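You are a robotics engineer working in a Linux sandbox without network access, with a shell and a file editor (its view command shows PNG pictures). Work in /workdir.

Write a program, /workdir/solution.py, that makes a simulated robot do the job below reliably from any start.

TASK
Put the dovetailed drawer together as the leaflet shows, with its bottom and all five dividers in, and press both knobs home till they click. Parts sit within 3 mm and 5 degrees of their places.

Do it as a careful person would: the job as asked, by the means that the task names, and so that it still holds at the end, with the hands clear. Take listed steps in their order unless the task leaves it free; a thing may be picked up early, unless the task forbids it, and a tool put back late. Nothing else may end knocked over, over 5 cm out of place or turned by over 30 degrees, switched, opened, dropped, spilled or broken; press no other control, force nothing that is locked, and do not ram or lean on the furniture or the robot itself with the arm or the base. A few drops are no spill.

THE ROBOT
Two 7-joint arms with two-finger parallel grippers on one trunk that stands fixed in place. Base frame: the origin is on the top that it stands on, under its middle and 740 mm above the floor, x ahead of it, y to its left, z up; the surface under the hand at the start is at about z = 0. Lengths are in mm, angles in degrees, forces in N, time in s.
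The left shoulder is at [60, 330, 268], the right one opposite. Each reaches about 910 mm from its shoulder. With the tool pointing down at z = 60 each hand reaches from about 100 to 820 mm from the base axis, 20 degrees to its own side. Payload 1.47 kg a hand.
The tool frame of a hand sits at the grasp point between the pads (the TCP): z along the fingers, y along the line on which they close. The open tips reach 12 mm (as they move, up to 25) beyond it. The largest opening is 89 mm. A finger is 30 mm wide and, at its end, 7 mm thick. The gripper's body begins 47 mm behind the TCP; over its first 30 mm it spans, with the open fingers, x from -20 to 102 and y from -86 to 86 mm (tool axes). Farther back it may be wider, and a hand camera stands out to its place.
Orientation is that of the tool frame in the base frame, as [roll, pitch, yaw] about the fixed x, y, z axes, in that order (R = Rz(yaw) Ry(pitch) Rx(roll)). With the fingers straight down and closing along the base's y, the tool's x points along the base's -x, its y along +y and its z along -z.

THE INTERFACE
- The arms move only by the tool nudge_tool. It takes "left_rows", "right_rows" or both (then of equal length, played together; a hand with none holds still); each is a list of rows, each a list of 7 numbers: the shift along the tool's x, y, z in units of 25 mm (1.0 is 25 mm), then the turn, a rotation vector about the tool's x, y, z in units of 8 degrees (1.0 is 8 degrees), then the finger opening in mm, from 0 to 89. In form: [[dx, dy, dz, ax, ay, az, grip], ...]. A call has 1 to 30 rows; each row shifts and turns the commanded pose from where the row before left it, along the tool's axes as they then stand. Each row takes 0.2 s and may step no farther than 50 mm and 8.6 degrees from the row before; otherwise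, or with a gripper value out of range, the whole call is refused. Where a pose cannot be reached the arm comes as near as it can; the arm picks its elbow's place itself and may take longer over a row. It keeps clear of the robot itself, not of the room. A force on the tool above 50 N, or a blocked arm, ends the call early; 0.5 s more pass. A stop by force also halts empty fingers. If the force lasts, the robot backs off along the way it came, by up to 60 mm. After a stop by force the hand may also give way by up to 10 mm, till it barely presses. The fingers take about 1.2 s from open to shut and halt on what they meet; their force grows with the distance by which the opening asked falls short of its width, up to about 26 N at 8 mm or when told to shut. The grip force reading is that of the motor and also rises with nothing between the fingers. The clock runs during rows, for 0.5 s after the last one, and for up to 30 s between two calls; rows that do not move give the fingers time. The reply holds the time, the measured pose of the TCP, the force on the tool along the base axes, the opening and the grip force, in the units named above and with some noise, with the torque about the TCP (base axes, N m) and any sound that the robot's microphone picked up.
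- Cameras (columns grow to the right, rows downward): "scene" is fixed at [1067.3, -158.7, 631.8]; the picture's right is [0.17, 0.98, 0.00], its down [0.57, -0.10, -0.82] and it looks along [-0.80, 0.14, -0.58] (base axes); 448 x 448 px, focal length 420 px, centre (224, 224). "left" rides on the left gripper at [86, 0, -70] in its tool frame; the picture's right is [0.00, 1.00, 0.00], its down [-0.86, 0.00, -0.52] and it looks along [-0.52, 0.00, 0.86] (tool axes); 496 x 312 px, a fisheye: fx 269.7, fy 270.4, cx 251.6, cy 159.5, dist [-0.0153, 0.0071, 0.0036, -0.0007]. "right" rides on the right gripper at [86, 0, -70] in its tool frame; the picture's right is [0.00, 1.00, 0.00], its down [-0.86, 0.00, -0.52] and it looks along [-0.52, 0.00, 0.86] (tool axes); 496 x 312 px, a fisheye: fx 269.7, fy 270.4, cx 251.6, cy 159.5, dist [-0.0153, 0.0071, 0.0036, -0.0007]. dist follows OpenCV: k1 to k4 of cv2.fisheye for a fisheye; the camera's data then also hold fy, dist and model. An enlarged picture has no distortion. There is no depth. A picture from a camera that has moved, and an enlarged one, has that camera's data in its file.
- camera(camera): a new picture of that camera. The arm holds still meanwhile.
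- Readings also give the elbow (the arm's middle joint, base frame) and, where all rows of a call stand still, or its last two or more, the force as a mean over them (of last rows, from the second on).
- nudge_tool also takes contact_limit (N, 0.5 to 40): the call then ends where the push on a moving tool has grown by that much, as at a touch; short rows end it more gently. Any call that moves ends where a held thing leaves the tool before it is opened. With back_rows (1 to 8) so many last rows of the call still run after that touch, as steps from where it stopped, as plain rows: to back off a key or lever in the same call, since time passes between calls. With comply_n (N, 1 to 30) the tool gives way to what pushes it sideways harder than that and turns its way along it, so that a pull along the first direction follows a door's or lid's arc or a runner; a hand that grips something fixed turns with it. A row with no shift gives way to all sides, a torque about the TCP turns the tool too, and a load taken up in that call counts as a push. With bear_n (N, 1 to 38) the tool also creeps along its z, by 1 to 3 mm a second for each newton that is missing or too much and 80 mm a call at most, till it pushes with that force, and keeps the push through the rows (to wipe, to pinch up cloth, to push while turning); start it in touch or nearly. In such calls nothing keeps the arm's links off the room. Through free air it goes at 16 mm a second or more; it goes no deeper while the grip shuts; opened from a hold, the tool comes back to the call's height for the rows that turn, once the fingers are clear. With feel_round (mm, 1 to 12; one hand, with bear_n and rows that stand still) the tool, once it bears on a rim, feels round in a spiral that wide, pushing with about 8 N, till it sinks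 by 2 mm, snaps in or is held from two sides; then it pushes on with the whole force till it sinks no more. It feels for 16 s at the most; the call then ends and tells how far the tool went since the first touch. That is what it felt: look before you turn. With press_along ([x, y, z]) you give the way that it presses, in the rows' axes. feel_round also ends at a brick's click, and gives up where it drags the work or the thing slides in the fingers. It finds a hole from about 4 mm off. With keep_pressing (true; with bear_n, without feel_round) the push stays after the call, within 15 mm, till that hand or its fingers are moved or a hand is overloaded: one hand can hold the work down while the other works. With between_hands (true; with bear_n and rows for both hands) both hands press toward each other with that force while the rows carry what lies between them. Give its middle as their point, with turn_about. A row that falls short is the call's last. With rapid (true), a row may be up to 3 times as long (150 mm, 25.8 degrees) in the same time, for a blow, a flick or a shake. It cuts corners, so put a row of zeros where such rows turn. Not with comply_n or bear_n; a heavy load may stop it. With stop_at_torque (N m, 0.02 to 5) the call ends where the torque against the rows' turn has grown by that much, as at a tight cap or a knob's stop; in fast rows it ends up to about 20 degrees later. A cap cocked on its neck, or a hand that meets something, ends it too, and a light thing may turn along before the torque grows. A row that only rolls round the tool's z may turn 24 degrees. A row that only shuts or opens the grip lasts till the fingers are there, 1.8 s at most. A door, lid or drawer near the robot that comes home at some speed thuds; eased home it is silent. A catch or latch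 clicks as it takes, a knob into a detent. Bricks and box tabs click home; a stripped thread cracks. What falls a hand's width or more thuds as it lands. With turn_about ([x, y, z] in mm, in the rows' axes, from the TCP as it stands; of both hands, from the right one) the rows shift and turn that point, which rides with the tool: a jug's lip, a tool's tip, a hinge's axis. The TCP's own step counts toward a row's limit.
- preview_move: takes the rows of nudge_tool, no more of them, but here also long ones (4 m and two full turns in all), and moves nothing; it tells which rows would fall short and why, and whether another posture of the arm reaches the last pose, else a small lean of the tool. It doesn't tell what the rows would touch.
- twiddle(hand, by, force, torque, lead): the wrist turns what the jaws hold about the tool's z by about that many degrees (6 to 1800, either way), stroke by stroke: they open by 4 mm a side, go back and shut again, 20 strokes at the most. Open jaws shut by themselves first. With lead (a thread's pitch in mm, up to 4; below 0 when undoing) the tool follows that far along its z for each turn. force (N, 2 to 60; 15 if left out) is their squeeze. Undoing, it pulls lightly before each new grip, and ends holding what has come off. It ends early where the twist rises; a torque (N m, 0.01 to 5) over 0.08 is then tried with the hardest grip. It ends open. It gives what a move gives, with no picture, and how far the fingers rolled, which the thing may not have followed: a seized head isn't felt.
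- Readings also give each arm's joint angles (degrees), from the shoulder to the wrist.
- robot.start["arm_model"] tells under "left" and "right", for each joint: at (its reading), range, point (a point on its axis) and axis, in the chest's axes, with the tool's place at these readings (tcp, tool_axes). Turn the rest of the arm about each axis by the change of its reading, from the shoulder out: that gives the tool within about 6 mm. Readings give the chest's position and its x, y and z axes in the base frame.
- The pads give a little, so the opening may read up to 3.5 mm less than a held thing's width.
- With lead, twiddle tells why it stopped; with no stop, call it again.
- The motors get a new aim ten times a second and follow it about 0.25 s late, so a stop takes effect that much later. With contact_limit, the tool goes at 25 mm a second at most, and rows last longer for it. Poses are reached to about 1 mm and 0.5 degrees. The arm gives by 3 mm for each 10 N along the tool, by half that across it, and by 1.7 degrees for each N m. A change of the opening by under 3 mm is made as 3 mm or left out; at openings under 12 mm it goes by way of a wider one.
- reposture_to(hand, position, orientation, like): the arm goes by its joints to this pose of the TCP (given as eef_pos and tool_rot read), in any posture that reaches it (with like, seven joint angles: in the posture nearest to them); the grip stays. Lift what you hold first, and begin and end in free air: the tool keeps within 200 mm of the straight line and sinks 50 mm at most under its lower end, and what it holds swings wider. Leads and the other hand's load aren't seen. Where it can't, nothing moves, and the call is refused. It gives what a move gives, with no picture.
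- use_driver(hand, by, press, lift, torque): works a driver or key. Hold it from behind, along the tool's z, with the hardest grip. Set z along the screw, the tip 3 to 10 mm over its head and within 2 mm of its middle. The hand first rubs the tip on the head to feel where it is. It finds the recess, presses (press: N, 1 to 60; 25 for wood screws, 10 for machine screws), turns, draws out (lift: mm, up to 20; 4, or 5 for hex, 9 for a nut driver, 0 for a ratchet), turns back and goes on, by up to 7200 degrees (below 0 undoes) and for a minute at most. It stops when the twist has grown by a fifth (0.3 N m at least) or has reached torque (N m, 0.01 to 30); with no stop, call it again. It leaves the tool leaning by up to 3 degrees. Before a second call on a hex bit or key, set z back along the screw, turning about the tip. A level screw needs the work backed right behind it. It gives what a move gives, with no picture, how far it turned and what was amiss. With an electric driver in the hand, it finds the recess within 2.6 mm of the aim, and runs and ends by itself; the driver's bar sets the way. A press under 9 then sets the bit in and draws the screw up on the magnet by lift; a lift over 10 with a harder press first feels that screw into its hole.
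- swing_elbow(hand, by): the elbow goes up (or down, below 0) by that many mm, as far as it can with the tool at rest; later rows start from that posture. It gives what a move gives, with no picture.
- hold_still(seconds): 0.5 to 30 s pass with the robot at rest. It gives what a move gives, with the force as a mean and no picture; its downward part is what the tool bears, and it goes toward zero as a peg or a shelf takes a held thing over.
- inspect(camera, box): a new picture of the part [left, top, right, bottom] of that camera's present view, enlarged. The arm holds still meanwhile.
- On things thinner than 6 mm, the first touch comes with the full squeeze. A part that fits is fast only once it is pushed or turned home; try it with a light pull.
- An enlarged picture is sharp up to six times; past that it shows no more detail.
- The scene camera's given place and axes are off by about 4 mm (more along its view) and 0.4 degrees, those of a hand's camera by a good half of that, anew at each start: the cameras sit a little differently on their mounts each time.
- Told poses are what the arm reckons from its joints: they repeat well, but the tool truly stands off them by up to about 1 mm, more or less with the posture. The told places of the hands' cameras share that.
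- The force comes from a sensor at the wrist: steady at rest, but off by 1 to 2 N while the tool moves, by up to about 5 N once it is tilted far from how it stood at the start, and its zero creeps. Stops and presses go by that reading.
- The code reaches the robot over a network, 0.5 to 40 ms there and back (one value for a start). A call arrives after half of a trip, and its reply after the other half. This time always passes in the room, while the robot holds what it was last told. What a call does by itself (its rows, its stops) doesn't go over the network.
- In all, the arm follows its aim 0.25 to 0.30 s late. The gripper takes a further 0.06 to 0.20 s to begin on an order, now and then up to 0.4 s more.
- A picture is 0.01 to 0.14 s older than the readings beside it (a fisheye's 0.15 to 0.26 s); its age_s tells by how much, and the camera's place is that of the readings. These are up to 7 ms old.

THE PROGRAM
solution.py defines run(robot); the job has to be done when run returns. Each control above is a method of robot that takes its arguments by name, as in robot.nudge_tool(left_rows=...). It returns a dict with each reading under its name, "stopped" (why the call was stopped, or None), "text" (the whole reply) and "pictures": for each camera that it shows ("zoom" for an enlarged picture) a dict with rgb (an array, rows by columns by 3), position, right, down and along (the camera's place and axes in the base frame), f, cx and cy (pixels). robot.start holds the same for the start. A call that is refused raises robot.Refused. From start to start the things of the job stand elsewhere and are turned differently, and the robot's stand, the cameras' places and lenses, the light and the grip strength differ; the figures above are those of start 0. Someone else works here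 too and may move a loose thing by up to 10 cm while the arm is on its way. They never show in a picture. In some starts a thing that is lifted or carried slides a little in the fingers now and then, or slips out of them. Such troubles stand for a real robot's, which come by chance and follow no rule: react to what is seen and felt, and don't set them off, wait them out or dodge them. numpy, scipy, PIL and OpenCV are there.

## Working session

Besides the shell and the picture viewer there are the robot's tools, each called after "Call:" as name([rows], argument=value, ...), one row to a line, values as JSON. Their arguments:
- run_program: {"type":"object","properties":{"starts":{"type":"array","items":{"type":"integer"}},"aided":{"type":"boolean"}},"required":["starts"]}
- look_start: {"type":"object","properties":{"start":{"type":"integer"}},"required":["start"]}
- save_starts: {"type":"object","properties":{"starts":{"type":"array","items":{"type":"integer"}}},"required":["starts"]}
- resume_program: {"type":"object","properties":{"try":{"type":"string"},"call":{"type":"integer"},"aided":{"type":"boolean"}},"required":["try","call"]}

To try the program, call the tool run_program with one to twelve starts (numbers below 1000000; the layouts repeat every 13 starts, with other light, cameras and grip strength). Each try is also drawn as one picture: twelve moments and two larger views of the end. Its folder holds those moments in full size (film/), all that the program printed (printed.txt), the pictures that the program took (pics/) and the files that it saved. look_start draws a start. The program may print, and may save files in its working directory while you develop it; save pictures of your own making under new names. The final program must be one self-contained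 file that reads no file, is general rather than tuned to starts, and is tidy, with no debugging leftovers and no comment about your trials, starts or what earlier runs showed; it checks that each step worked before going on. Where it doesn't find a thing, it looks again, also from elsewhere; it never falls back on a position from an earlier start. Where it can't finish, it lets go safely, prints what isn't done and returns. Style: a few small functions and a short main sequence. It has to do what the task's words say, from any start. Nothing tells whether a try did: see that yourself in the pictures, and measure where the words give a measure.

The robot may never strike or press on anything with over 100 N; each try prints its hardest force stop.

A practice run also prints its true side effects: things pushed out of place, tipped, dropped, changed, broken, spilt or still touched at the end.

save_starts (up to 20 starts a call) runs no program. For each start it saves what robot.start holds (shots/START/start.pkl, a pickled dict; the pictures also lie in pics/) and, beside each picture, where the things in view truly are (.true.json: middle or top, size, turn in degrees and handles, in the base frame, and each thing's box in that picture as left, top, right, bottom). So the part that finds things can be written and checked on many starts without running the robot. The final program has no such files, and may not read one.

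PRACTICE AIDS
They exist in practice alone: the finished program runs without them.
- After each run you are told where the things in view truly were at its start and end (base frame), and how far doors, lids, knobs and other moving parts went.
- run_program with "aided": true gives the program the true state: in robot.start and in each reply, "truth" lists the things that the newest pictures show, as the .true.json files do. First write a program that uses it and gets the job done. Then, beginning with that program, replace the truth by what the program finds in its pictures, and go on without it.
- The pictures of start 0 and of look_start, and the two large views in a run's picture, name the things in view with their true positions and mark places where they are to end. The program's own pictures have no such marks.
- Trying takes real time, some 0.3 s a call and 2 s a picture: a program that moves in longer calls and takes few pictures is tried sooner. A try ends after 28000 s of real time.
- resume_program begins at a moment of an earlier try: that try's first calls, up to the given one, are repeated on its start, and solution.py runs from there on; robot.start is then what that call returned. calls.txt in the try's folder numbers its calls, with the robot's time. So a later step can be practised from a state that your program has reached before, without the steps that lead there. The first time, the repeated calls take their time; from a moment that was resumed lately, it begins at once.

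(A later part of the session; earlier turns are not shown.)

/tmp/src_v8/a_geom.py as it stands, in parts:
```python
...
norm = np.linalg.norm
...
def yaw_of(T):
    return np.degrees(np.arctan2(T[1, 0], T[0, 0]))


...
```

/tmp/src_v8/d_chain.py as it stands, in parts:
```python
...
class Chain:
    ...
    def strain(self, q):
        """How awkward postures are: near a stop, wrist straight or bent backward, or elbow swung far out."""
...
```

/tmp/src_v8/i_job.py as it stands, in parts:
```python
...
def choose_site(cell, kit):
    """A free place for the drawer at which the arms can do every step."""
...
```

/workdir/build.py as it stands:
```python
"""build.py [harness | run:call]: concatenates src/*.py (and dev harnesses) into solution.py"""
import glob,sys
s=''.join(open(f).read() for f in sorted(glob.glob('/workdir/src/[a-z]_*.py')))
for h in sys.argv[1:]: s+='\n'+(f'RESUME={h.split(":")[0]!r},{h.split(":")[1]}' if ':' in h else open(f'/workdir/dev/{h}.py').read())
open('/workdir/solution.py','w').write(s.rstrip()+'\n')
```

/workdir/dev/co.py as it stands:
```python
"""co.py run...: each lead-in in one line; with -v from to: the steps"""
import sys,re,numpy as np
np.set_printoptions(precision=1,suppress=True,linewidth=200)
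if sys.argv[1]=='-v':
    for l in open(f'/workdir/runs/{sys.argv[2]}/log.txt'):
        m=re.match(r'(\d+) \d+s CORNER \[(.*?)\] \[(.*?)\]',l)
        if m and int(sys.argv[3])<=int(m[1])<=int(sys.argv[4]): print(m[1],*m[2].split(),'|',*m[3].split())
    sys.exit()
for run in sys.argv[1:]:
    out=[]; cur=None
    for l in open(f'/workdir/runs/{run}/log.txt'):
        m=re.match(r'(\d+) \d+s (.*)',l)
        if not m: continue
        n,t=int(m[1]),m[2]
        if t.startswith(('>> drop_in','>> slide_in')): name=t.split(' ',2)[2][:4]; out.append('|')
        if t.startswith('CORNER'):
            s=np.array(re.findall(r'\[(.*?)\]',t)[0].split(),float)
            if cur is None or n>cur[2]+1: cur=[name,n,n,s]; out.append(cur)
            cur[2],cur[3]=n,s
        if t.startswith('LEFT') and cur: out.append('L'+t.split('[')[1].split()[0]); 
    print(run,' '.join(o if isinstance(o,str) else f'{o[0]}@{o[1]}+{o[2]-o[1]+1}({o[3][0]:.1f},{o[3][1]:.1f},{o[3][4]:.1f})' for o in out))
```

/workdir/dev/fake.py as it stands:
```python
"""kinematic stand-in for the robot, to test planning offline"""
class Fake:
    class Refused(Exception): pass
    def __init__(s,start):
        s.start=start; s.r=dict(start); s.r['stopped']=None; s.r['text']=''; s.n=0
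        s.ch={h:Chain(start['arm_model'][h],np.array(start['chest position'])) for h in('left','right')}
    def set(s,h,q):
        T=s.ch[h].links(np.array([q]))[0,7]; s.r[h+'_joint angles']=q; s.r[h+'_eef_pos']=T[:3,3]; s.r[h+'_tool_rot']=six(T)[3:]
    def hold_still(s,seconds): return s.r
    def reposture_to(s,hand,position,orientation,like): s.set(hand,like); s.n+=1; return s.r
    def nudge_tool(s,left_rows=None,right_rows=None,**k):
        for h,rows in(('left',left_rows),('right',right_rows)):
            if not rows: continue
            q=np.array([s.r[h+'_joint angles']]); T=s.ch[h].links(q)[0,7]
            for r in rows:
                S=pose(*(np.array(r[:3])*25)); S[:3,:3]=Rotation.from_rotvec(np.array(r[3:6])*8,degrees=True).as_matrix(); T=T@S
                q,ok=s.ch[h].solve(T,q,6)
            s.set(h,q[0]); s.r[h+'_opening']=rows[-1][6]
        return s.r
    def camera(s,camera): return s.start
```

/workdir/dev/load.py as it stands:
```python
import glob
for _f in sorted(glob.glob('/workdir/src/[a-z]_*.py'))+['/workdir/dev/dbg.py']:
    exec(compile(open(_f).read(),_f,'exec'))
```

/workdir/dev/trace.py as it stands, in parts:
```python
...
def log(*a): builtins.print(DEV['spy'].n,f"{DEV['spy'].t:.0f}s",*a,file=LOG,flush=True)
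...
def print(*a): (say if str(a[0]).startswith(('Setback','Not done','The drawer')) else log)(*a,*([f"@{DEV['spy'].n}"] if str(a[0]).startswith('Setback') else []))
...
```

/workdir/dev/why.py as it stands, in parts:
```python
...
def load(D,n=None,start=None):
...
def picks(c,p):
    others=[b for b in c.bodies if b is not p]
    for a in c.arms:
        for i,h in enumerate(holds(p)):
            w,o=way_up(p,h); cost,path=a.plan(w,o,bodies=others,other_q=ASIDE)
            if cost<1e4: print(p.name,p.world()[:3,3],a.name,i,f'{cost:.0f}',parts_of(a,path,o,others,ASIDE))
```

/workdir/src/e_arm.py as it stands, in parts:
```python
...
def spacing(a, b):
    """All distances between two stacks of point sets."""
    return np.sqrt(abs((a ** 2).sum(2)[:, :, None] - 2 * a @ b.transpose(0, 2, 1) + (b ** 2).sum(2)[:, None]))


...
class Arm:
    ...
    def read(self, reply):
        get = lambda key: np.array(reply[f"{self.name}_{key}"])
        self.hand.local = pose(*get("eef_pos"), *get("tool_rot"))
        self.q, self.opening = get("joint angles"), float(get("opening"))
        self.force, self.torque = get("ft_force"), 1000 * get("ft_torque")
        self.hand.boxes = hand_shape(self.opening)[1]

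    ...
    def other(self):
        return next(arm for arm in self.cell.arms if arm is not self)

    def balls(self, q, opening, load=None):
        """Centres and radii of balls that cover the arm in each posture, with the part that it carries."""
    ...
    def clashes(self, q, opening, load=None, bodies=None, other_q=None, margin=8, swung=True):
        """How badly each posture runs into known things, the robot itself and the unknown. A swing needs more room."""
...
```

```bash
cd /workdir; python3 dev/co.py -v 039_start100 505 586 | awk 'NR%1==0' | cut -c1-90 | head -85
```

```text
505 2. 0.6 0. 2. 0.6 0. | -0.1 0. -0.3 -0.1 0. 0.3
506 2. 0.6 -1. 2. 0.6 0. | -0.1 0.1 -0.4 -0.1 0.1 0.4
507 2. 0.6 -2. 2. 0.6 0. | -0.1 0. -0.3 -0.1 0. 0.2
508 2. 0.6 -3. 2. 0.6 0. | 0.1 -0.3 0.3 0.1 -0.2 -0.3
509 2. 0.6 -4. 2. 0.6 0. | 0.1 -0.1 0.4 0.1 -0.1 -0.
510 2. 0.6 -5. 2. 0.6 0. | 0.1 0. 0.6 0.1 -0.1 -0.2
511 2. 0.6 -6. 2. 0.6 0. | -0. 0.1 -0.3 -0. 0. -0.
512 2. 0.6 -7. 2. 0.6 0. | 0. -0.1 0.3 0. -0.2 0.3
513 2. 0.6 -8. 2. 0.6 0. | 0. -0.1 0.3 0. -0.2 -0.1
514 2. 0.6 -9. 2. 0.6 0. | -0.1 0. -0.5 -0.1 -0.1 0.3
515 2. 0.6 -10. 2. 0.6 0. | 0.1 0.1 0.4 0.1 -0. -0.5
516 2. 0.6 -11. 2. 0.6 0. | -0.1 -0.1 -0.5 -0.1 -0.1 0.1
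517 2. 0.6 -12. 2. 0.6 0. | -0.1 0. -0.3 -0.1 -0.1 0.2
518 2. 0.6 -13. 2. 0.6 0. | 0.1 0.4 0.7 0.1 -0.1 -0.3
519 2. 0.6 -14. 2. 0.6 0. | 0.1 0.3 0.5 0.1 -0.1 -0.4
520 2. 0.6 -15. 2. 0.6 0. | -0. 0.3 -0.2 -0. -0. -0.2
521 2. 0.6 -16. 2. 0.6 0. | -0. 0.2 0. -0. -0.2 -0.1
522 1.5 0.6 -16. 1.5 0.6 0. | -0. 0.3 -0. -0. -0.2 -0.2
523 1. 0.6 -16. 1. 0.6 0. | 0.1 0.4 0.4 0.1 -0.1 -0.5
524 0.5 0.6 -16. 0.5 0.6 0. | -0. 0. -0.1 -0. -0.3 -0.2
525 -0.1 0.6 -16. -0.1 0.6 0. | -0. 0.1 -0. -0. -0.3 -0.
526 -0.6 0.6 -16. -0.6 0.6 0. | 0.1 0.1 0.2 0.1 -0.3 -0.3
527 -1.1 0.6 -16. -1.1 0.6 0. | 0.1 0.1 0.3 0.1 -0.3 -0.4
528 -1.1 0.6 -16. -1.1 0.6 0. | -0. 0. -0.1 -0. -0.3 -0.2
529 -1.1 0.6 -16. -1.1 0.6 -1. | -0. 0.2 0.4 -0. -0.2 0.2
530 -1.1 0.6 -16. -1.1 0.6 -2. | -0. 0.3 0.2 -0. -0.1 0.1
531 -1.1 0.6 -16. -1.1 0.6 -3. | -0.1 0.3 -0. -0.1 -0.1 0.2
532 -1.1 0.6 -16. -1.1 0.6 -4. | -0.1 0.2 -0.5 -0.1 -0.2 0.3
533 -1.1 0.6 -16. -1.1 0.6 -5. | 0.2 0.4 0.8 0.2 0. -0.5
534 -1.1 0.6 -16. -1.1 0.6 -6. | -0.1 0.6 -0.4 -0.1 0.2 0.3
535 -1.1 0.6 -16. -1.1 0.6 -7. | 0.1 0.1 0.1 0.1 -0.2 -0.5
536 -1.1 0.6 -16. -1.1 0.6 -8. | 0.2 0.5 0.3 0.2 0.1 -0.7
537 -1.1 0.6 -16. -1.1 0.6 -9. | -0.2 0.6 -0.4 -0.2 0.1 1.2
538 -1.1 0.6 -16. -1.1 0.6 -10. | -0.1 0.4 -0.1 -0.1 0. 1.6
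539 -1.1 0.6 -16. -1.1 0.6 -7.5 | 0.1 0.4 0. 0.1 -0. -0.
540 -1.1 0.6 -16. -1.1 1.9 -7.5 | 0. 0.6 0.2 0. 0.1 0.1
541 -1.1 0.6 -16. -1.1 1.9 -8.5 | -0.2 0.2 -0.7 -0.2 -0.1 0.7
542 -1.1 0.6 -16. -1.1 1.9 -9.5 | -0. 0.4 -0.2 -0. 0.1 0.
543 -1.1 0.6 -16. -1.1 1.9 -10.5 | 0. 0.4 0.3 0. -0. 1.
544 -1.1 0.6 -16. -1.1 1.9 -8. | 0.1 0.8 -0.1 0.1 0.1 -0.4
545 -1.1 0.6 -16. -1.1 -0.7 -8. | -0.2 0.5 -0.2 -0.2 0.2 0.6
546 -1.1 0.6 -16. -1.1 -0.7 -9. | -0.1 0.7 -0.6 -0.1 -0.1 0.2
547 -1.1 0.6 -16. -1.1 -0.7 -10. | 0.1 0.4 0.5 0.1 0.3 0.6
548 -1.1 0.6 -16. -1.1 -0.7 -7.5 | 0. 0.5 -0. 0. -0. 0.1
549 -2.1 0.6 -16. -2.1 1.2 -7.5 | -0.1 0.6 -0. -0.1 0.1 0.2
550 -2.1 0.6 -16. -2.1 1.2 -8.5 | -0.1 0.3 -0.4 -0.1 -0.1 0.4
551 -2.1 0.6 -16. -2.1 1.2 -9.5 | -0.2 0.5 -0.5 -0.2 -0.1 2.1
552 -2.1 0.6 -16. -2.1 1.2 -7. | -0. 0.6 -0.5 -0. -0. 0.
553 -2.1 0.6 -16. -2.1 0. -7. | -0.1 0.4 0. -0.1 0. 0.3
554 -2.1 0.6 -16. -2.1 0. -8. | 0.2 0.9 0.1 0.2 0.1 -0.5
555 -2.1 0.6 -16. -2.1 0. -9. | 0.2 0.6 0.2 0.2 -0.1 -0.6
556 -2.1 0.6 -16. -2.1 0. -10. | -0.1 0.7 0. -0.1 -0.1 1.2
557 -2.1 0.6 -16. -2.1 0. -7.5 | 0.1 0.7 -0.1 0.1 0.2 -0.2
558 -2.1 0.6 -16. -2.1 3. -7.5 | -0.2 0.4 -0.5 -0.2 0.1 0.7
559 -2.1 0.6 -16. -2.1 3. -8.5 | 0. 0.4 0.3 0. 0.1 -0.1
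560 -2.1 0.6 -16. -2.1 3. -9.5 | 0. 0.4 0.3 0. -0. 0.7
561 -2.1 0.6 -16. -2.1 3. -7. | -0. 0.4 -0.1 -0. 0. 0.2
562 -2.1 0.6 -16. -2.1 -1.8 -7. | -0.1 0.7 -0.3 -0.1 0. 0.4
563 -2.1 0.6 -16. -2.1 -1.8 -8. | -0.1 0.7 -0.3 -0.1 0.1 0.5
564 -2.1 0.6 -16. -2.1 -1.8 -9. | -0.1 0.7 -0.5 -0.1 0.2 0.4
565 -2.1 0.6 -16. -2.1 -1.8 -10. | -0.2 0.6 -0.3 -0.2 -0. 0.9
566 -2.1 0.6 -16. -2.1 -1.8 -11. | 0.1 0.8 0.6 0.1 -0.2 2.3
567 -2.1 0.6 -16. -2.1 -1.8 -8.5 | -0. 0.6 -0.2 -0. 0.1 0.2
568 -3.1 0.6 -16. -3.1 2.1 -8.5 | 0. 0.8 -0.2 0. 0.1 0.3
569 -3.1 0.6 -16. -3.1 2.1 -9.5 | 0.1 0.6 0.3 0.1 -0. -0.
570 -3.1 0.6 -16. -3.1 2.1 -10.5 | 0.2 0.6 0.7 0.2 -0.3 0.7
571 -3.1 0.6 -16. -3.1 2.1 -8. | 0. 0.5 -0.1 0. 0. -0.
572 -3.1 0.6 -16. -3.1 0.6 -8. | -0.1 0.5 -0.6 -0.1 -0.1 0.5
573 -3.1 0.6 -16. -3.1 0.6 -9. | -0. 0.5 -0. -0. 0. 0.3
574 -3.1 0.6 -16. -3.1 0.6 -10. | -0.1 0.8 -0.4 -0.1 0.1 2.3
575 -3.1 0.6 -16. -3.1 0.6 -7.5 | 0.1 0.5 -0. 0.1 0. -0.1
576 -2.1 0.6 -16. -2.1 4.2 -7.5 | -0.1 0.6 -0.3 -0.1 0.2 0.2
577 -2.1 0.6 -16. -2.1 4.2 -8.5 | -0.1 0.5 -0.3 -0.1 0. 0.4
578 -2.1 0.6 -16. -2.1 4.2 -9.5 | -0.1 0.4 -0.5 -0.1 -0.1 0.2
579 -2.1 0.6 -16. -2.1 4.2 -10.5 | -0. 0.8 -0.1 -0. 0.1 1.2
580 -2.1 0.6 -16. -2.1 4.2 -8. | 0. 0.8 -0.3 0. 0.4 -0.1
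581 -2.1 0.6 -16. -2.1 -3. -8. | -0.1 0.6 -0. -0.1 0.2 0.2
582 -2.1 0.6 -16. -2.1 -3. -9. | 0.2 0.5 0.5 0.2 0. -0.6
583 -2.1 0.6 -16. -2.1 -3. -10. | 0.1 0.8 0.1 0.1 -0. 0.5
584 -2.1 0.6 -16. -2.1 -3. -11. | -0.2 0.8 -0.1 -0.2 -0.1 2.2
585 -2.1 0.6 -16. -2.1 -3. -8.5 | 0. 0.8 -0.5 0. 0.2 -0.2
```

```bash
cd /workdir; grep -E "^(30[0-9]|31[0-9]|32[0-9]|33[0-9]|34[0-9]|35[0-9]|36[0-9]|37[0-9]|38[0-5]|39[05]|40[05]) " runs/039_start100/log.txt | grep -E "nudge l|repos l|ROUTE|REFUSED" | sed 's/left hand out of reach, approached as far as the arm can//; s/M \[[^]]*\]//' | cut -c1-260; python3 - <<'E'
import pickle
s=pickle.load(open('/workdir/runs/039_start100/start.pkl','rb'))
print(s['arm_model']['left']['range'])
E
```

```text
304 404s    nudge l n1 limNone pos [423.4 192.5 187.5] rot [-177.3    0.   -80.2] F [0.3 0.2 0.2]  o 23.2 q [ 20 -14   1 140  -1  53 -58]   
305 406s    nudge l n10 lim5 pos [425.3 193.3 157.4] rot [-177.3    0.   -80.2] F [-0.3  0.6 -0.1]  o 23.2 q [ 20 -11   1 142  -2  47 -58]   
306 407s    nudge l n1 limNone pos [425.2 193.2 157.7] rot [-177.3    0.   -80.2] F [-0.2  0.8  0.1]  o 23.2 q [ 20 -11   1 142  -2  47 -58]   
307 408s    nudge l n1 limNone pos [425.3 193.3 157.6] rot [-177.2    0.   -80.2] F [ 0.1  1.  -0.1]  o 4.8 q [ 20 -11   1 142  -2  47 -58]   
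308 410s    nudge l n5 limNone pos [423.8 192.6 183. ] rot [-177.3    0.   -80.2] F [ 0.   0.3 -0.9]  o 4.8 q [ 20 -14   1 140  -1  52 -58]   
309 411s    nudge l n1 limNone pos [423.  192.7 197.6] rot [-177.3    0.   -80.2] F [ 0.4  0.3 -1.1]  o 4.8 q [ 20 -15   1 139  -1  54 -58]   
309 411s ROUTE left 0 3 [ 20. -15.   1. 139.  -1.  54. -58.] [ 18. -58.  19. 168.  72.  49.   7.] 0.5s
310 413s    repos l n0 limNone pos [471.  188.5 355.8] rot [-166.7  -14.4  -61.2] F [-0.8  0.7 -0.4]  o 4.8 q [ 11 -24   7 126   3  59 -43]   
311 416s    repos l n0 limNone pos [281.9  60.6 263.2] rot [130.2   0.1  15.3] F [-1.   0.9 -0.7]  o 4.8 q [ 19 -57  19 168  71  48   8]   
339 443s    nudge l n13 lim7 pos [274.7  85.2 214.1] rot [127.7   0.1  15.3] F [-1.7  0.8 -0.8]  o 4.8 q [ 21 -58  16 176  79  45  -4]   [": row 13 (row 13: the arm would meet the robot's body; short by 5.0 mm and 0.0 degrees)"]
348 447s    nudge l n1 limNone pos [276.2  77.  208. ] rot [127.7  -0.1  15.7] F [-1.3  0.7 -0.5]  o 4.8 q [ 24 -55  17 176  83  40  -6]   
349 448s    nudge l n1 limNone pos [275.4  78.8 206.7] rot [127.6  -0.2  15.7] F [-1.8  0.8 -0.8]  o 4.8 q [ 29 -55  13 176  81  36  -5]   
350 449s    nudge l n1 limNone pos [275.5  78.8 206.7] rot [127.6  -0.2  15.7] F [-1.9  0.9 -0.7]  o 4.8 q [ 29 -54  13 176  81  36  -5]   
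351 449s    nudge l n1 limNone pos [275.5  78.8 206.7] rot [127.6  -0.2  15.7] F [-1.9  0.8 -0.9]  o 4.8 q [ 29 -54  13 176  81  36  -5]   
352 450s    nudge l n1 limNone pos [275.5  78.8 206.7] rot [127.6  -0.2  15.7] F [-2.   0.7 -1.1]  o 4.8 q [ 29 -54  13 176  81  36  -5]   
353 451s    nudge l n1 limNone pos [275.5  78.9 206.7] rot [127.6  -0.2  15.7] F [-1.7  0.8 -0.7]  o 4.8 q [ 29 -54  13 176  81  36  -5]   
362 454s    nudge l n1 limNone pos [275.2  78.8 207.9] rot [127.6  -0.2  15.8] F [-1.6  0.9 -0.8]  o 4.8 q [ 29 -55  13 176  80  37  -5]   
363 455s    nudge l n1 limNone pos [275.3  78.7 206.8] rot [127.6  -0.2  15.7] F [-1.3  0.6 -0.6]  o 4.8 q [ 29 -55  13 176  81  36  -5]   
364 456s    nudge l n1 limNone pos [275.8  79.7 206.3] rot [127.6  -0.2  15.8] F [-1.8  0.9 -0.7]  o 4.8 q [ 29 -55  13 176  81  37  -5]   
365 456s    nudge l n1 limNone pos [275.   80.  206.2] rot [127.6  -0.2  15.8] F [-1.8  0.1 -0.8]  o 4.8 q [ 29 -55  13 177  81  37  -5]   
366 457s    nudge l n1 limNone pos [275.1  80.  206.2] rot [127.6  -0.2  15.7] F [-1.9  0.2 -0.7]  o 4.8 q [ 29 -55  13 177  81  37  -5]   
367 458s    nudge l n1 limNone pos [275.1  80.  206.2] rot [127.6  -0.2  15.7] F [-1.8  0.1 -0.8]  o 4.8 q [ 29 -55  13 177  81  37  -5]   
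376 461s    nudge l n1 limNone pos [275.7  78.6 207. ] rot [127.6  -0.2  15.7] F [-1.3  0.9 -0.4]  o 4.8 q [ 29 -55  13 176  81  36  -5]   
377 462s    nudge l n1 limNone pos [275.1  80.1 205.6] rot [127.6  -0.2  15.7] F [-1.6  0.8 -0.8]  o 4.8 q [ 29 -55  13 177  81  37  -5]   
378 463s    nudge l n1 limNone pos [275.1  80.1 205.5] rot [127.6  -0.2  15.7] F [-1.5  0.9 -0.8]  o 4.8 q [ 29 -55  13 177  81  37  -5]   
379 464s    nudge l n1 limNone pos [275.1  80.  205.6] rot [127.6  -0.2  15.7] F [-1.5  0.8 -0.7]  o 4.8 q [ 29 -55  13 177  81  37  -5]   
380 464s    nudge l n1 limNone pos [275.1  80.  205.6] rot [127.6  -0.2  15.7] F [-1.5  1.  -1.1]  o 4.8 q [ 29 -55  13 177  81  37  -5]   
381 465s    nudge l n1 limNone pos [275.1  80.1 205.6] rot [127.6  -0.2  15.7] F [-1.6  0.9 -0.9]  o 4.8 q [ 29 -55  13 177  81  37  -5]   
382 466s    nudge l n3 limNone pos [275.1  80.  205.6] rot [127.6  -0.2  15.7] F [-1.5  0.7 -1.1]  o 4.8 q [ 29 -55  13 177  81  37  -5]   
383 468s    nudge l n4 limNone pos [277.9  80.6 205.5] rot [127.6  -0.2  15.7] F [-1.4  0.6 -0.3]  o 4.8 q [ 28 -54  12 176  81  37  -6]   
384 469s    nudge l n4 limNone pos [276.5  80.3 205. ] rot [127.6  -0.2  15.7] F [-1.5  0.9 -0.9]  o 4.8 q [ 29 -54  12 177  81  37  -6]   
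385 470s    nudge l n4 limNone pos [276.8  80.4 204.8] rot [127.7  -0.3  16.2] F [-2.   0.8 -0.7]  o 4.8 q [ 29 -54  13 177  81  36  -5]   
390 477s    nudge l n4 limNone pos [276.7  80.3 204.8] rot [127.7  -0.3  16.2] F [-2.   0.9 -0.6]  o 4.8 q [ 29 -54  13 177  81  36  -5]   
395 484s    nudge l n4 limNone pos [276.7  80.4 204.8] rot [127.7  -0.3  16.2] F [-2.   0.9 -0.8]  o 4.8 q [ 29 -54  13 177  81  36  -5]   
400 488s    nudge l n4 limNone pos [276.7  80.4 204.8] rot [127.7  -0.3  16.2] F [-1.9  0.6 -0.8]  o 4.8 q [ 29 -54  13 177  81  36  -5]   [": row 1 (row 1: the arm would meet the robot's body; short by 16.0 mm and 4.0 degrees)"]
405 492s    nudge l n4 limNone pos [276.7  80.3 204.8] rot [127.7  -0.3  16.2] F [-1.9  0.8 -0.6]  o 4.8 q [ 29 -54  13 177  81  36  -5]   [": row 1 (row 1: the arm would meet the robot's body; short by 19.0 mm and 4.0 degrees)"]
[[-175.0, 175.0], [-116.0, 118.0], [-175.0, 175.0], [-3.0, 181.0], [-175.0, 175.0], [-95.0, 178.0], [-175.0, 175.0]]
```

```bash
cd /workdir; for d in runs/03[3-9]_*; do n=$(grep -c "out of reach" $d/log.txt); if [ $n -gt 0 ]; then echo "$d $n"; grep "out of reach" $d/log.txt | sed 's/.*q \(\[[^]]*\]\).*(row/\1 (row/' | sed 's/short by.*//' | awk '{k=$0; sub(/^\[[^]]*\]/,"",k); sub(/row [0-9]+/,"",k); if(!(k in s)){s[k]=1; print "    ",$0}}' | cut -c1-150; fi; done
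```

```text
runs/033_start60 1
     [74 63  1 24 -1 93 93] (row 1: the arm is stretched; 
runs/035_start70 5
     [  80   31   -1  113  107   20 -127] (row 2: the arm would meet the robot's body; 
runs/035_start71 3
     [-81 -22  62 168   2  65 153] (row 1: the arm would meet the robot's body; 
runs/035_start72 1
     [ 27  46  73  91 -45  77  21] (row 5: the arm would meet the other arm; 
runs/035_start73 17
     [74 62  1 26 -1 92 93] (row 1: the arm is stretched; 
     [ 36 -46  56 167 168  -4 -27] (row 8: the arm would meet the robot's body; 
runs/037_start70 1
     [-161  -20    0   35   -5   35    1] (row 1: the arm would meet the other arm; 
runs/037_start71 2
     [  99   33 -114  170   13   66  143] (row 1: the arm would meet the robot's body; 
runs/037_start73 5
     [ 42  38  36 112 -65  21  53] (row 4: the arm would meet the robot's body; 
     [ 36  30  43 118 -57  22  48] (row 4: the arm would meet the other arm; 
runs/038_start86 2
     [74 64 -1 23  1 93 93] (row 1: the arm is stretched; 
     [ 38   8  52 118  -7  57  41] (row 1: the arm would meet the other arm; 
runs/038_start93 1
     [ 29  52  21  31 -10 120  17] (row 2: the arm is stretched; 
runs/039_start100 37
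     [ 21 -58  16 176  79  45  -4] (row 13: the arm would meet the robot's body; 
runs/039_start102 1
     [ 27  54  44  43 -23 127  19] (row 3: the arm would meet the other arm; 
runs/039_start99 1
     [74 63  0 25  0 92 93] (row 1: the arm is stretched; grep: runs/036_start74/log.txt: No such file or directory
bash: [: -gt: unary operator expected
```

```bash
cd /workdir; cat dev/why.py; cat > /tmp/t1.py <<'E'
exec(open('/workdir/dev/why.py').read())
import re,glob
cell,kit=load('039_start100',289)
def folded(arm,q):
    c,r=arm.balls(q,5); link=np.r_[arm.link,[7]*(len(r)-len(arm.link))]
    D=spacing(c[:,link>3],c[:,link<2])-r[link<2]-r[link>3,None]
    D3=spacing(c[:,link==3],c[:,link<2])-r[link<2]-r[link==3,None]
    return D.min((1,2)),D3.min((1,2)),(norm(c[:,link>1][...,:2],axis=2)-r[link>1]).min(1)-20
L,R=cell.arms
for a,q in ((L,[21,-58,16,176,79,45,-4]),(L,[29,-54,13,177,81,36,-5]),(L,[39,-49,8,177,88,27,-12]),(L,[19,-57,19,168,71,48,8]),(L,[-81,-22,62,168,2,65,153]),(R,[-81,-22,62,168,2,65,153]),(L,[99,33,-114,170,13,66,143]),(R,[99,33,-114,170,13,66,143]),(L,[36,-46,56,167,168,-4,-27]),(R,[36,-46,56,167,168,-4,-27])):
    q=np.array([q],float); print(a.name,q,folded(a,q),a.chain.strain(q),a.clashes(q,5,bodies=[],other_q=a.other.homes[0],swung=False)[1])
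rows=[]
for f in glob.glob('/workdir/runs/03[5-9]_*/log.txt'):
    for l in open(f):
        m=re.search(r'nudge (\w) n.* q \[([^]]*)\](.*)',l)
        if m:
            q=np.array(m[2].split(),float)
            if q[3]>=167: rows.append((f.split('/')[-2],m[1],tuple(q),"robot's body" in m[3]))
rows=sorted(set(rows))
import collections
by=collections.defaultdict(list)
for r,h,q,bad in rows:
    a=L if h=='l' else R; f=folded(a,np.array([q]))
    by[r,h].append((f[0][0],f[1][0],q[3],bad))
for k,v in by.items():
    v=np.array(v); print(k,len(v),'min folded',v[:,0].min().round(1),v[:,1].min().round(1),'maxq4',v[:,2].max(),'bad',v[v[:,3]>0][:1])
E
python3 build.py trace; python3 /tmp/t1.py
```

```text
"""why.py start: loads the last state of a smoke run; helpers to break down plan costs"""
import os,sys,glob,pickle; os.environ['OPENBLAS_NUM_THREADS']='1'
exec(open('/workdir/dev/load.py').read()); exec(open('/workdir/dev/fake.py').read())
np.set_printoptions(precision=0,suppress=True,linewidth=200)
def load(D,n=None,start=None):
    c=Cell(Fake(pickle.load(open((start or D)+'/start.pkl','rb')))); k=Kit(); c.parts=k.parts
    num=lambda f:int(f.split('_')[-1][:-4])
    f=f'{D}/state_{n}.pkl' if n else max(glob.glob(D+'/state_*.pkl'),key=os.path.getmtime); S=pickle.load(open(f,'rb'))
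    B=k.parts+[k.drawer]+[x for a in c.arms for x in(a.hand,a.camera,a.witness)]
    for b,(T,p,pv,bx) in zip(B,S['bodies']): b.local,b.parent,b.pivot=T,None if p is None else B[p],pv
    for a,s in zip(c.arms,S['arms']): a.aim,a.grip,a.mount,a.home,a.camera.table_tones=s; a.q=a.chain.solve(a.aim,a.home[None])[0][0]
    g=max([g for g in glob.glob(D+'/ground_*.pkl') if num(g)<=num(f)] or [D+'/ground.pkl'],key=os.path.getmtime)
    c.ground.__dict__.update({k:v.astype(float) if v.dtype==np.float32 else v for k,v in pickle.load(open(g,'rb')).items()})
    for a,q in zip(c.arms,S.get('q',())): a.q=q
    c.choose_homes()
    return c,k
def parts_of(a,q,opening,bodies,other_q):
    return f'things/self/ground {a.clashes(q,opening,bodies=bodies,other_q=other_q,swung=False).max(1)} swung {a.clashes(q[-1:],opening,bodies=bodies,other_q=other_q)[1]} strain {a.chain.strain(q).max():.0f} q {q[0]}'
def picks(c,p):
    others=[b for b in c.bodies if b is not p]
    for a in c.arms:
        for i,h in enumerate(holds(p)):
            w,o=way_up(p,h); cost,path=a.plan(w,o,bodies=others,other_q=ASIDE)
            if cost<1e4: print(p.name,p.world()[:3,3],a.name,i,f'{cost:.0f}',parts_of(a,path,o,others,ASIDE))Traceback (most recent call last):
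  File "/tmp/t1.py", line 3, in <module>
    cell,kit=load('039_start100',289)
             ~~~~^^^^^^^^^^^^^^^^^^^^
  File "<string>", line 6, in load
FileNotFoundError: [Errno 2] No such file or directory: '039_start100/start.pkl'
```

```bash
cd /workdir; sed -i "s#load('039_start100',289)#load('/workdir/runs/039_start100',289)#" /tmp/t1.py; python3 /tmp/t1.py
```

```text
left [[ 21. -58.  16. 176.  79.  45.  -4.]] (array([10.]), array([11.]), array([207.])) [3.] [10.]
left [[ 29. -54.  13. 177.  81.  36.  -5.]] (array([4.]), array([10.]), array([204.])) [4.] [17.]
left [[ 39. -49.   8. 177.  88.  27. -12.]] (array([3.]), array([10.]), array([197.])) [4.] [22.]
left [[ 19. -57.  19. 168.  71.  48.   8.]] (array([47.]), array([16.]), array([196.])) [1.] [0.]
left [[-81. -22.  62. 168.   2.  65. 153.]] (array([10.]), array([6.]), array([166.])) [1.] [9.]
right [[-81. -22.  62. 168.   2.  65. 153.]] (array([10.]), array([6.]), array([166.])) [1.] [10.]
left [[  99.   33. -114.  170.   13.   66.  143.]] (array([26.]), array([15.]), array([114.])) [2.] [0.]
right [[  99.   33. -114.  170.   13.   66.  143.]] (array([26.]), array([15.]), array([114.])) [2.] [0.]
left [[ 36. -46.  56. 167. 168.  -4. -27.]] (array([-9.]), array([15.]), array([72.])) [8.] [131.]
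right [[ 36. -46.  56. 167. 168.  -4. -27.]] (array([-9.]), array([15.]), array([72.])) [8.] [131.]
('035_start70', 'r') 8 min folded 30.2 14.3 maxq4 171.0 bad []
('035_start71', 'l') 1 min folded 58.7 14.2 maxq4 171.0 bad []
('035_start71', 'r') 14 min folded 2.8 3.2 maxq4 169.0 bad [[ 10.   6. 168.   1.]]
('035_start73', 'l') 141 min folded -12.2 8.4 maxq4 172.0 bad [[-10.   9. 167.   1.]]
('035_start73', 'r') 1 min folded 88.4 16.2 maxq4 168.0 bad []
('035_start74', 'l') 40 min folded 2.8 12.2 maxq4 174.0 bad []
('035_start74', 'r') 15 min folded 34.9 12.3 maxq4 174.0 bad []
('035_start76', 'l') 13 min folded 34.4 14.8 maxq4 170.0 bad []
('035_start76', 'r') 23 min folded 13.6 8.1 maxq4 177.0 bad []
('035_start77', 'l') 8 min folded 15.9 10.9 maxq4 176.0 bad []
('035_start77', 'r') 13 min folded 9.3 8.3 maxq4 180.0 bad []
('035_start78', 'r') 3 min folded 50.1 13.6 maxq4 172.0 bad []
('035_start79', 'r') 14 min folded 20.2 9.3 maxq4 173.0 bad []
('035_start80', 'l') 1 min folded 25.5 9.5 maxq4 178.0 bad []
('035_start80', 'r') 5 min folded 22.6 11.0 maxq4 171.0 bad []
('035_start81', 'r') 4 min folded 19.4 8.2 maxq4 180.0 bad []
('037_start71', 'r') 8 min folded 20.2 14.9 maxq4 170.0 bad [[ 22.  15. 170.   1.]]
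('037_start73', 'l') 6 min folded 12.5 10.9 maxq4 176.0 bad []
('038_start82', 'l') 5 min folded 26.1 11.5 maxq4 175.0 bad []
('038_start82', 'r') 23 min folded 26.5 12.3 maxq4 174.0 bad []
('038_start83', 'l') 30 min folded 11.2 12.9 maxq4 173.0 bad []
('038_start83', 'r') 5 min folded 24.2 10.3 maxq4 177.0 bad []
('038_start84', 'r') 7 min folded 55.5 14.3 maxq4 171.0 bad []
('038_start86', 'l') 13 min folded 16.1 12.9 maxq4 173.0 bad []
('038_start86', 'r') 13 min folded 25.1 9.6 maxq4 178.0 bad []
('038_start87', 'l') 34 min folded 2.0 12.2 maxq4 174.0 bad []
('038_start87', 'r') 11 min folded 46.2 13.6 maxq4 172.0 bad []
('038_start88', 'r') 1 min folded 68.0 14.9 maxq4 170.0 bad []
('038_start89', 'r') 21 min folded 23.6 8.8 maxq4 177.0 bad []
('038_start90', 'l') 4 min folded 32.0 12.9 maxq4 173.0 bad []
('038_start90', 'r') 34 min folded 9.4 11.0 maxq4 176.0 bad []
('038_start92', 'r') 14 min folded 57.4 14.9 maxq4 170.0 bad []
('038_start93', 'l') 5 min folded 33.7 13.5 maxq4 172.0 bad []
('038_start93', 'r') 34 min folded 21.9 10.5 maxq4 172.0 bad []
('039_start100', 'l') 120 min folded 2.5 8.2 maxq4 180.0 bad [[ 10.  11. 176.   1.]]
('039_start102', 'l') 92 min folded 2.9 10.2 maxq4 177.0 bad []
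('039_start102', 'r') 4 min folded 24.5 11.2 maxq4 173.0 bad []
('039_start95', 'r') 14 min folded 26.7 12.3 maxq4 174.0 bad []
('039_start96', 'l') 40 min folded 22.8 12.9 maxq4 173.0 bad []
('039_start97', 'l') 1 min folded 65.1 14.8 maxq4 170.0 bad []
('039_start97', 'r') 8 min folded 31.9 13.6 maxq4 172.0 bad []
('039_start99', 'l') 5 min folded 46.7 13.5 maxq4 172.0 bad []
```

```bash
cd /workdir; python3 dev/co.py -v 039_start102 362 442 | cut -c1-90 | awk 'NR>20' | head -62; grep -E "^(32[0-9]|36[0-2]|380|400|420) " runs/039_start102/log.txt | grep -E "nudge l|repos l|ROUTE|REFUSED" | sed 's/left hand out of reach, approached as far as the arm can//; s/M \[[^]]*\]//' | cut -c1-260;
```

```text
382 -0.6 0.6 -16. -0.6 0.6 0. | -0. 0.2 0.1 -0. 0. 0.2
383 -1.7 0.6 -16. -1.7 0.6 0. | 0.1 0. 0.4 0.1 -0.1 -0.
384 -2.7 0.6 -16. -2.7 0.6 0. | 0.1 0.1 0.4 0.1 -0.1 -0.1
385 -2.7 0.6 -16. -2.7 0.6 0. | -0.1 -0. -0.2 -0.1 -0.1 0.6
386 -2.7 0.6 -16. -2.7 0.6 -1. | -0. -0. -0.1 -0. -0.1 0.2
387 -2.7 0.6 -16. -2.7 0.6 -2. | -0.1 0.1 -0.1 -0.1 -0. 0.5
388 -2.7 0.6 -16. -2.7 0.6 -3. | -0.2 -0.1 -0.5 -0.2 -0.2 0.5
389 -2.7 0.6 -16. -2.7 0.6 -4. | 0. 0.1 0.2 0. 0. 0.3
390 -2.7 0.6 -16. -2.7 0.6 -5. | -0.1 0.2 -0.2 -0.1 0.1 0.3
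391 -2.7 0.6 -16. -2.7 0.6 -6. | -0.1 0.1 -0.1 -0.1 0.1 0.5
392 -2.7 0.6 -16. -2.7 0.6 -7. | 0. 0.1 0.2 0. 0.1 0.2
393 -2.7 0.6 -16. -2.7 0.6 -8. | -0.1 0.1 -0.1 -0.1 0.2 0.6
394 -2.7 0.6 -16. -2.7 0.6 -9. | -0.2 0. -0.4 -0.2 0.1 2.
395 -2.7 0.6 -16. -2.7 0.6 -6.5 | -0.1 0.1 -0.2 -0.1 0.1 0.2
396 -2.7 0.6 -16. -2.7 1.9 -6.5 | -0.1 0.1 -0.3 -0.1 -0. 0.4
397 -2.7 0.6 -16. -2.7 1.9 -7.5 | -0.1 0.1 -0.1 -0.1 -0. 0.5
398 -2.7 0.6 -16. -2.7 1.9 -8.5 | -0.1 0.1 -0.1 -0.1 0.1 0.8
399 -2.7 0.6 -16. -2.7 1.9 -9.5 | -0.1 -0. -0.1 -0.1 0. 2.1
400 -2.7 0.6 -16. -2.7 1.9 -7. | -0. 0.1 0.2 -0. -0. 0.2
401 -2.7 0.6 -16. -2.7 -0.7 -7. | -0.1 0.1 -0.3 -0.1 0. 0.3
402 -2.7 0.6 -16. -2.7 -0.7 -8. | -0.2 0.1 -0.5 -0.2 0. 0.9
403 -2.7 0.6 -16. -2.7 -0.7 -9. | -0.1 0. -0.2 -0.1 0.1 2.1
404 -2.7 0.6 -16. -2.7 -0.7 -6.5 | 0.1 0.1 0.2 0.1 -0. -0.2
405 -3.7 0.6 -16. -3.7 1.2 -6.5 | -0.1 0.1 -0.2 -0.1 -0. 0.6
406 -3.7 0.6 -16. -3.7 1.2 -7.5 | -0. 0.2 -0.1 -0. 0.1 0.4
407 -3.7 0.6 -16. -3.7 1.2 -8.5 | -0.2 0.1 -0.2 -0.2 0. 0.9
408 -3.7 0.6 -16. -3.7 1.2 -9.5 | -0.1 0.1 0.1 -0.1 -0.1 1.7
409 -3.7 0.6 -16. -3.7 1.2 -7. | -0.1 -0. -0.4 -0.1 -0.2 0.4
410 -3.7 0.6 -16. -3.7 0. -7. | -0.1 0.1 -0.1 -0.1 0. 0.4
411 -3.7 0.6 -16. -3.7 0. -8. | -0.1 0. -0.1 -0.1 -0.1 0.6
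412 -3.7 0.6 -16. -3.7 0. -9. | -0. -0. -0.1 -0. -0.1 0.2
413 -3.7 0.6 -16. -3.7 0. -10. | -0.1 0.2 -0. -0.1 0.2 1.8
414 -3.7 0.6 -16. -3.7 0. -7.5 | -0.2 -0. -0.6 -0.2 -0.1 0.7
415 -3.7 0.6 -16. -3.7 3. -7.5 | -0.1 0. -0.2 -0.1 -0.1 0.6
416 -3.7 0.6 -16. -3.7 3. -8.5 | -0. 0. -0. -0. -0.1 0.2
417 -3.7 0.6 -16. -3.7 3. -9.5 | -0.1 0.1 -0.2 -0.1 0.1 1.5
418 -3.7 0.6 -16. -3.7 3. -7. | -0.2 0.1 -0.4 -0.2 0. 0.8
419 -3.7 0.6 -16. -3.7 -1.8 -7. | -0. 0.1 -0. -0. 0. 0.2
420 -3.7 0.6 -16. -3.7 -1.8 -8. | -0.1 0.1 -0.2 -0.1 0. 0.8
421 -3.7 0.6 -16. -3.7 -1.8 -9. | -0.2 -0. -0. -0.2 -0.5 2.3
422 -3.7 0.6 -16. -3.7 -1.8 -6.5 | -0.1 0.1 -0.1 -0.1 -0.1 0.4
423 -4.7 0.6 -16. -4.7 2.1 -6.5 | 0.1 -0. 0.2 0.1 -0.1 -0.2
424 -4.7 0.6 -16. -4.7 2.1 -7.5 | 0. 0.2 0.1 0. 0.1 0.
425 -4.7 0.6 -16. -4.7 2.1 -8.5 | -0.1 0.1 -0.2 -0.1 0. 0.7
426 -4.7 0.6 -16. -4.7 2.1 -9.5 | -0.3 -0.1 -0.4 -0.3 -0.1 2.4
427 -4.7 0.6 -16. -4.7 2.1 -7. | -0.2 0. -0.6 -0.2 -0.1 1.
428 -4.7 0.6 -16. -4.7 0.6 -7. | -0.1 0.1 -0.3 -0.1 -0. 0.4
429 -4.7 0.6 -16. -4.7 0.6 -8. | -0.1 0. -0.2 -0.1 -0.1 0.6
430 -4.7 0.6 -16. -4.7 0.6 -9. | -0.1 -0.1 -0.3 -0.1 -0.3 1.2
431 -4.7 0.6 -16. -4.7 0.6 -10. | -0.1 -0. -0. -0.1 -0.2 2.
432 -4.7 0.6 -16. -4.7 0.6 -7.5 | -0.1 -0. -0.4 -0.1 -0.1 0.5
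433 -3.7 0.6 -16. -3.7 4.2 -7.5 | -0.1 -0.1 -0.1 -0.1 -0.2 0.6
434 -3.7 0.6 -16. -3.7 4.2 -8.5 | 0. -0.1 0.2 0. -0.2 0.2
435 -3.7 0.6 -16. -3.7 4.2 -9.5 | -0.2 0. -0.3 -0.2 0. 1.9
436 -3.7 0.6 -16. -3.7 4.2 -7. | -0. -0. -0.1 -0. -0.1 0.2
437 -3.7 0.6 -16. -3.7 -3. -7. | -0.1 0.1 0.1 -0.1 -0.1 0.4
438 -3.7 0.6 -16. -3.7 -3. -8. | 0. -0. 0.3 0. -0.2 0.2
439 -3.7 0.6 -16. -3.7 -3. -9. | -0.1 0.1 -0.3 -0.1 -0. 1.
440 -3.7 0.6 -16. -3.7 -3. -10. | -0. -0.1 0.2 -0. -0.2 2.2
441 -3.7 0.6 -16. -3.7 -3. -7.5 | -0.3 -0. -0.8 -0.3 -0.1 0.9
360 482s    nudge l n1 limNone pos [300.9  97.5 203.5] rot [127.7  -1.2  14.9] F [ 0.4  0.1 -0.6]  o 4.9 q [ 12 -50  17 173  82  48 -15]   
361 483s    nudge l n3 limNone pos [300.9  97.6 203.5] rot [127.7  -1.2  14.9] F [ 0.5  0.1 -0.8]  o 4.9 q [ 12 -50  17 173  82  48 -15]   
362 484s    nudge l n4 limNone pos [304.9  99.3 203.1] rot [127.7  -1.2  14.9] F [ 0.1  0.3 -0.7]  o 4.9 q [ 11 -49  16 173  82  48 -16]   
380 510s    nudge l n4 limNone pos [293.8  90.8 198.9] rot [127.9  -3.9  18.4] F [ 0.2  0.3 -0.6]  o 4.9 q [ 30 -52  12 176  84  30 -11]   
400 537s    nudge l n4 limNone pos [298.9  89.5 196.1] rot [128.   -2.3  17.2] F [ 0.4  0.4 -0.6]  o 4.9 q [ 29 -48   9 175  84  32 -14]   
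420 564s    nudge l n4 limNone pos [298.5  88.6 197.1] rot [127.6  -3.2  16.1] F [ 0.2  0.6 -0.5]  o 4.9 q [ 29 -48   8 174  84  32 -16]   
```

```bash
cd /workdir; cat > dev/site.py <<'E'
"""site.py run...: the candidate sites and their costs"""
exec(open('/workdir/dev/why.py').read())
import time
_bw=best_way
for run in sys.argv[1:]:
    D='/workdir/runs/'+run; n=min(int(f.split('_')[-1][:-4]) for f in glob.glob(D+'/state_*.pkl'))
    cell,kit=load(D,n); rec={}
    def best_way(cell,kit,site,part,bodies,picks):
        w=_bw(cell,kit,site,part,bodies,picks); rec.setdefault((*site[:2,3].round(),round(yaw_of(site))),[]).append(round(w.cost-picks[0][0])); return w
    t=time.time(); S=choose_site(cell,kit); key=(*S[:2,3].round(),round(yaw_of(S)))
    print(run,'chosen',np.array(key),rec[key],f'{time.time()-t:.0f}s',len(rec))
    if os.environ.get('V'):
        for k,v in rec.items(): print('    ',np.array(k),v,sum(v))
E
V=1 python3 dev/site.py 039_start100 039_start102
```

```text
039_start100 chosen [ 317. -142.   15.] [3, 3, 0, 0, 0, 0, 0, 0, 0] 7s 1
     [ 317. -142.   15.] [3, 3, 0, 0, 0, 0, 0, 0, 0] 6
039_start102 chosen [ 337. -122.   15.] [2, 1, 0, 0, 0, 0, 0, 0, 0] 38s 10
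     [262. -77.  75.] [300, 67, 300, 0, 0, 0, 0, 0, 0] 667
     [280.   4. 180.] [39, 0, 2, 0, 1, 0, 0, 0, 0] 42
     [ 280. -124.    0.] [2, 162] 164
     [ 265. -105.   45.] [6, 300] 306
     [ 165.  -28. -120.] [300] 300
     [ 223.  -18. -165.] [3, 1, 6, 0, 1, 0, 0, 0, 0] 11
     [223. -82. -15.] [32] 32
     [295.  -8. 120.] [136] 136
     [582. 257. 105.] [300] 300
     [ 337. -122.   15.] [2, 1, 0, 0, 0, 0, 0, 0, 0] 3
```

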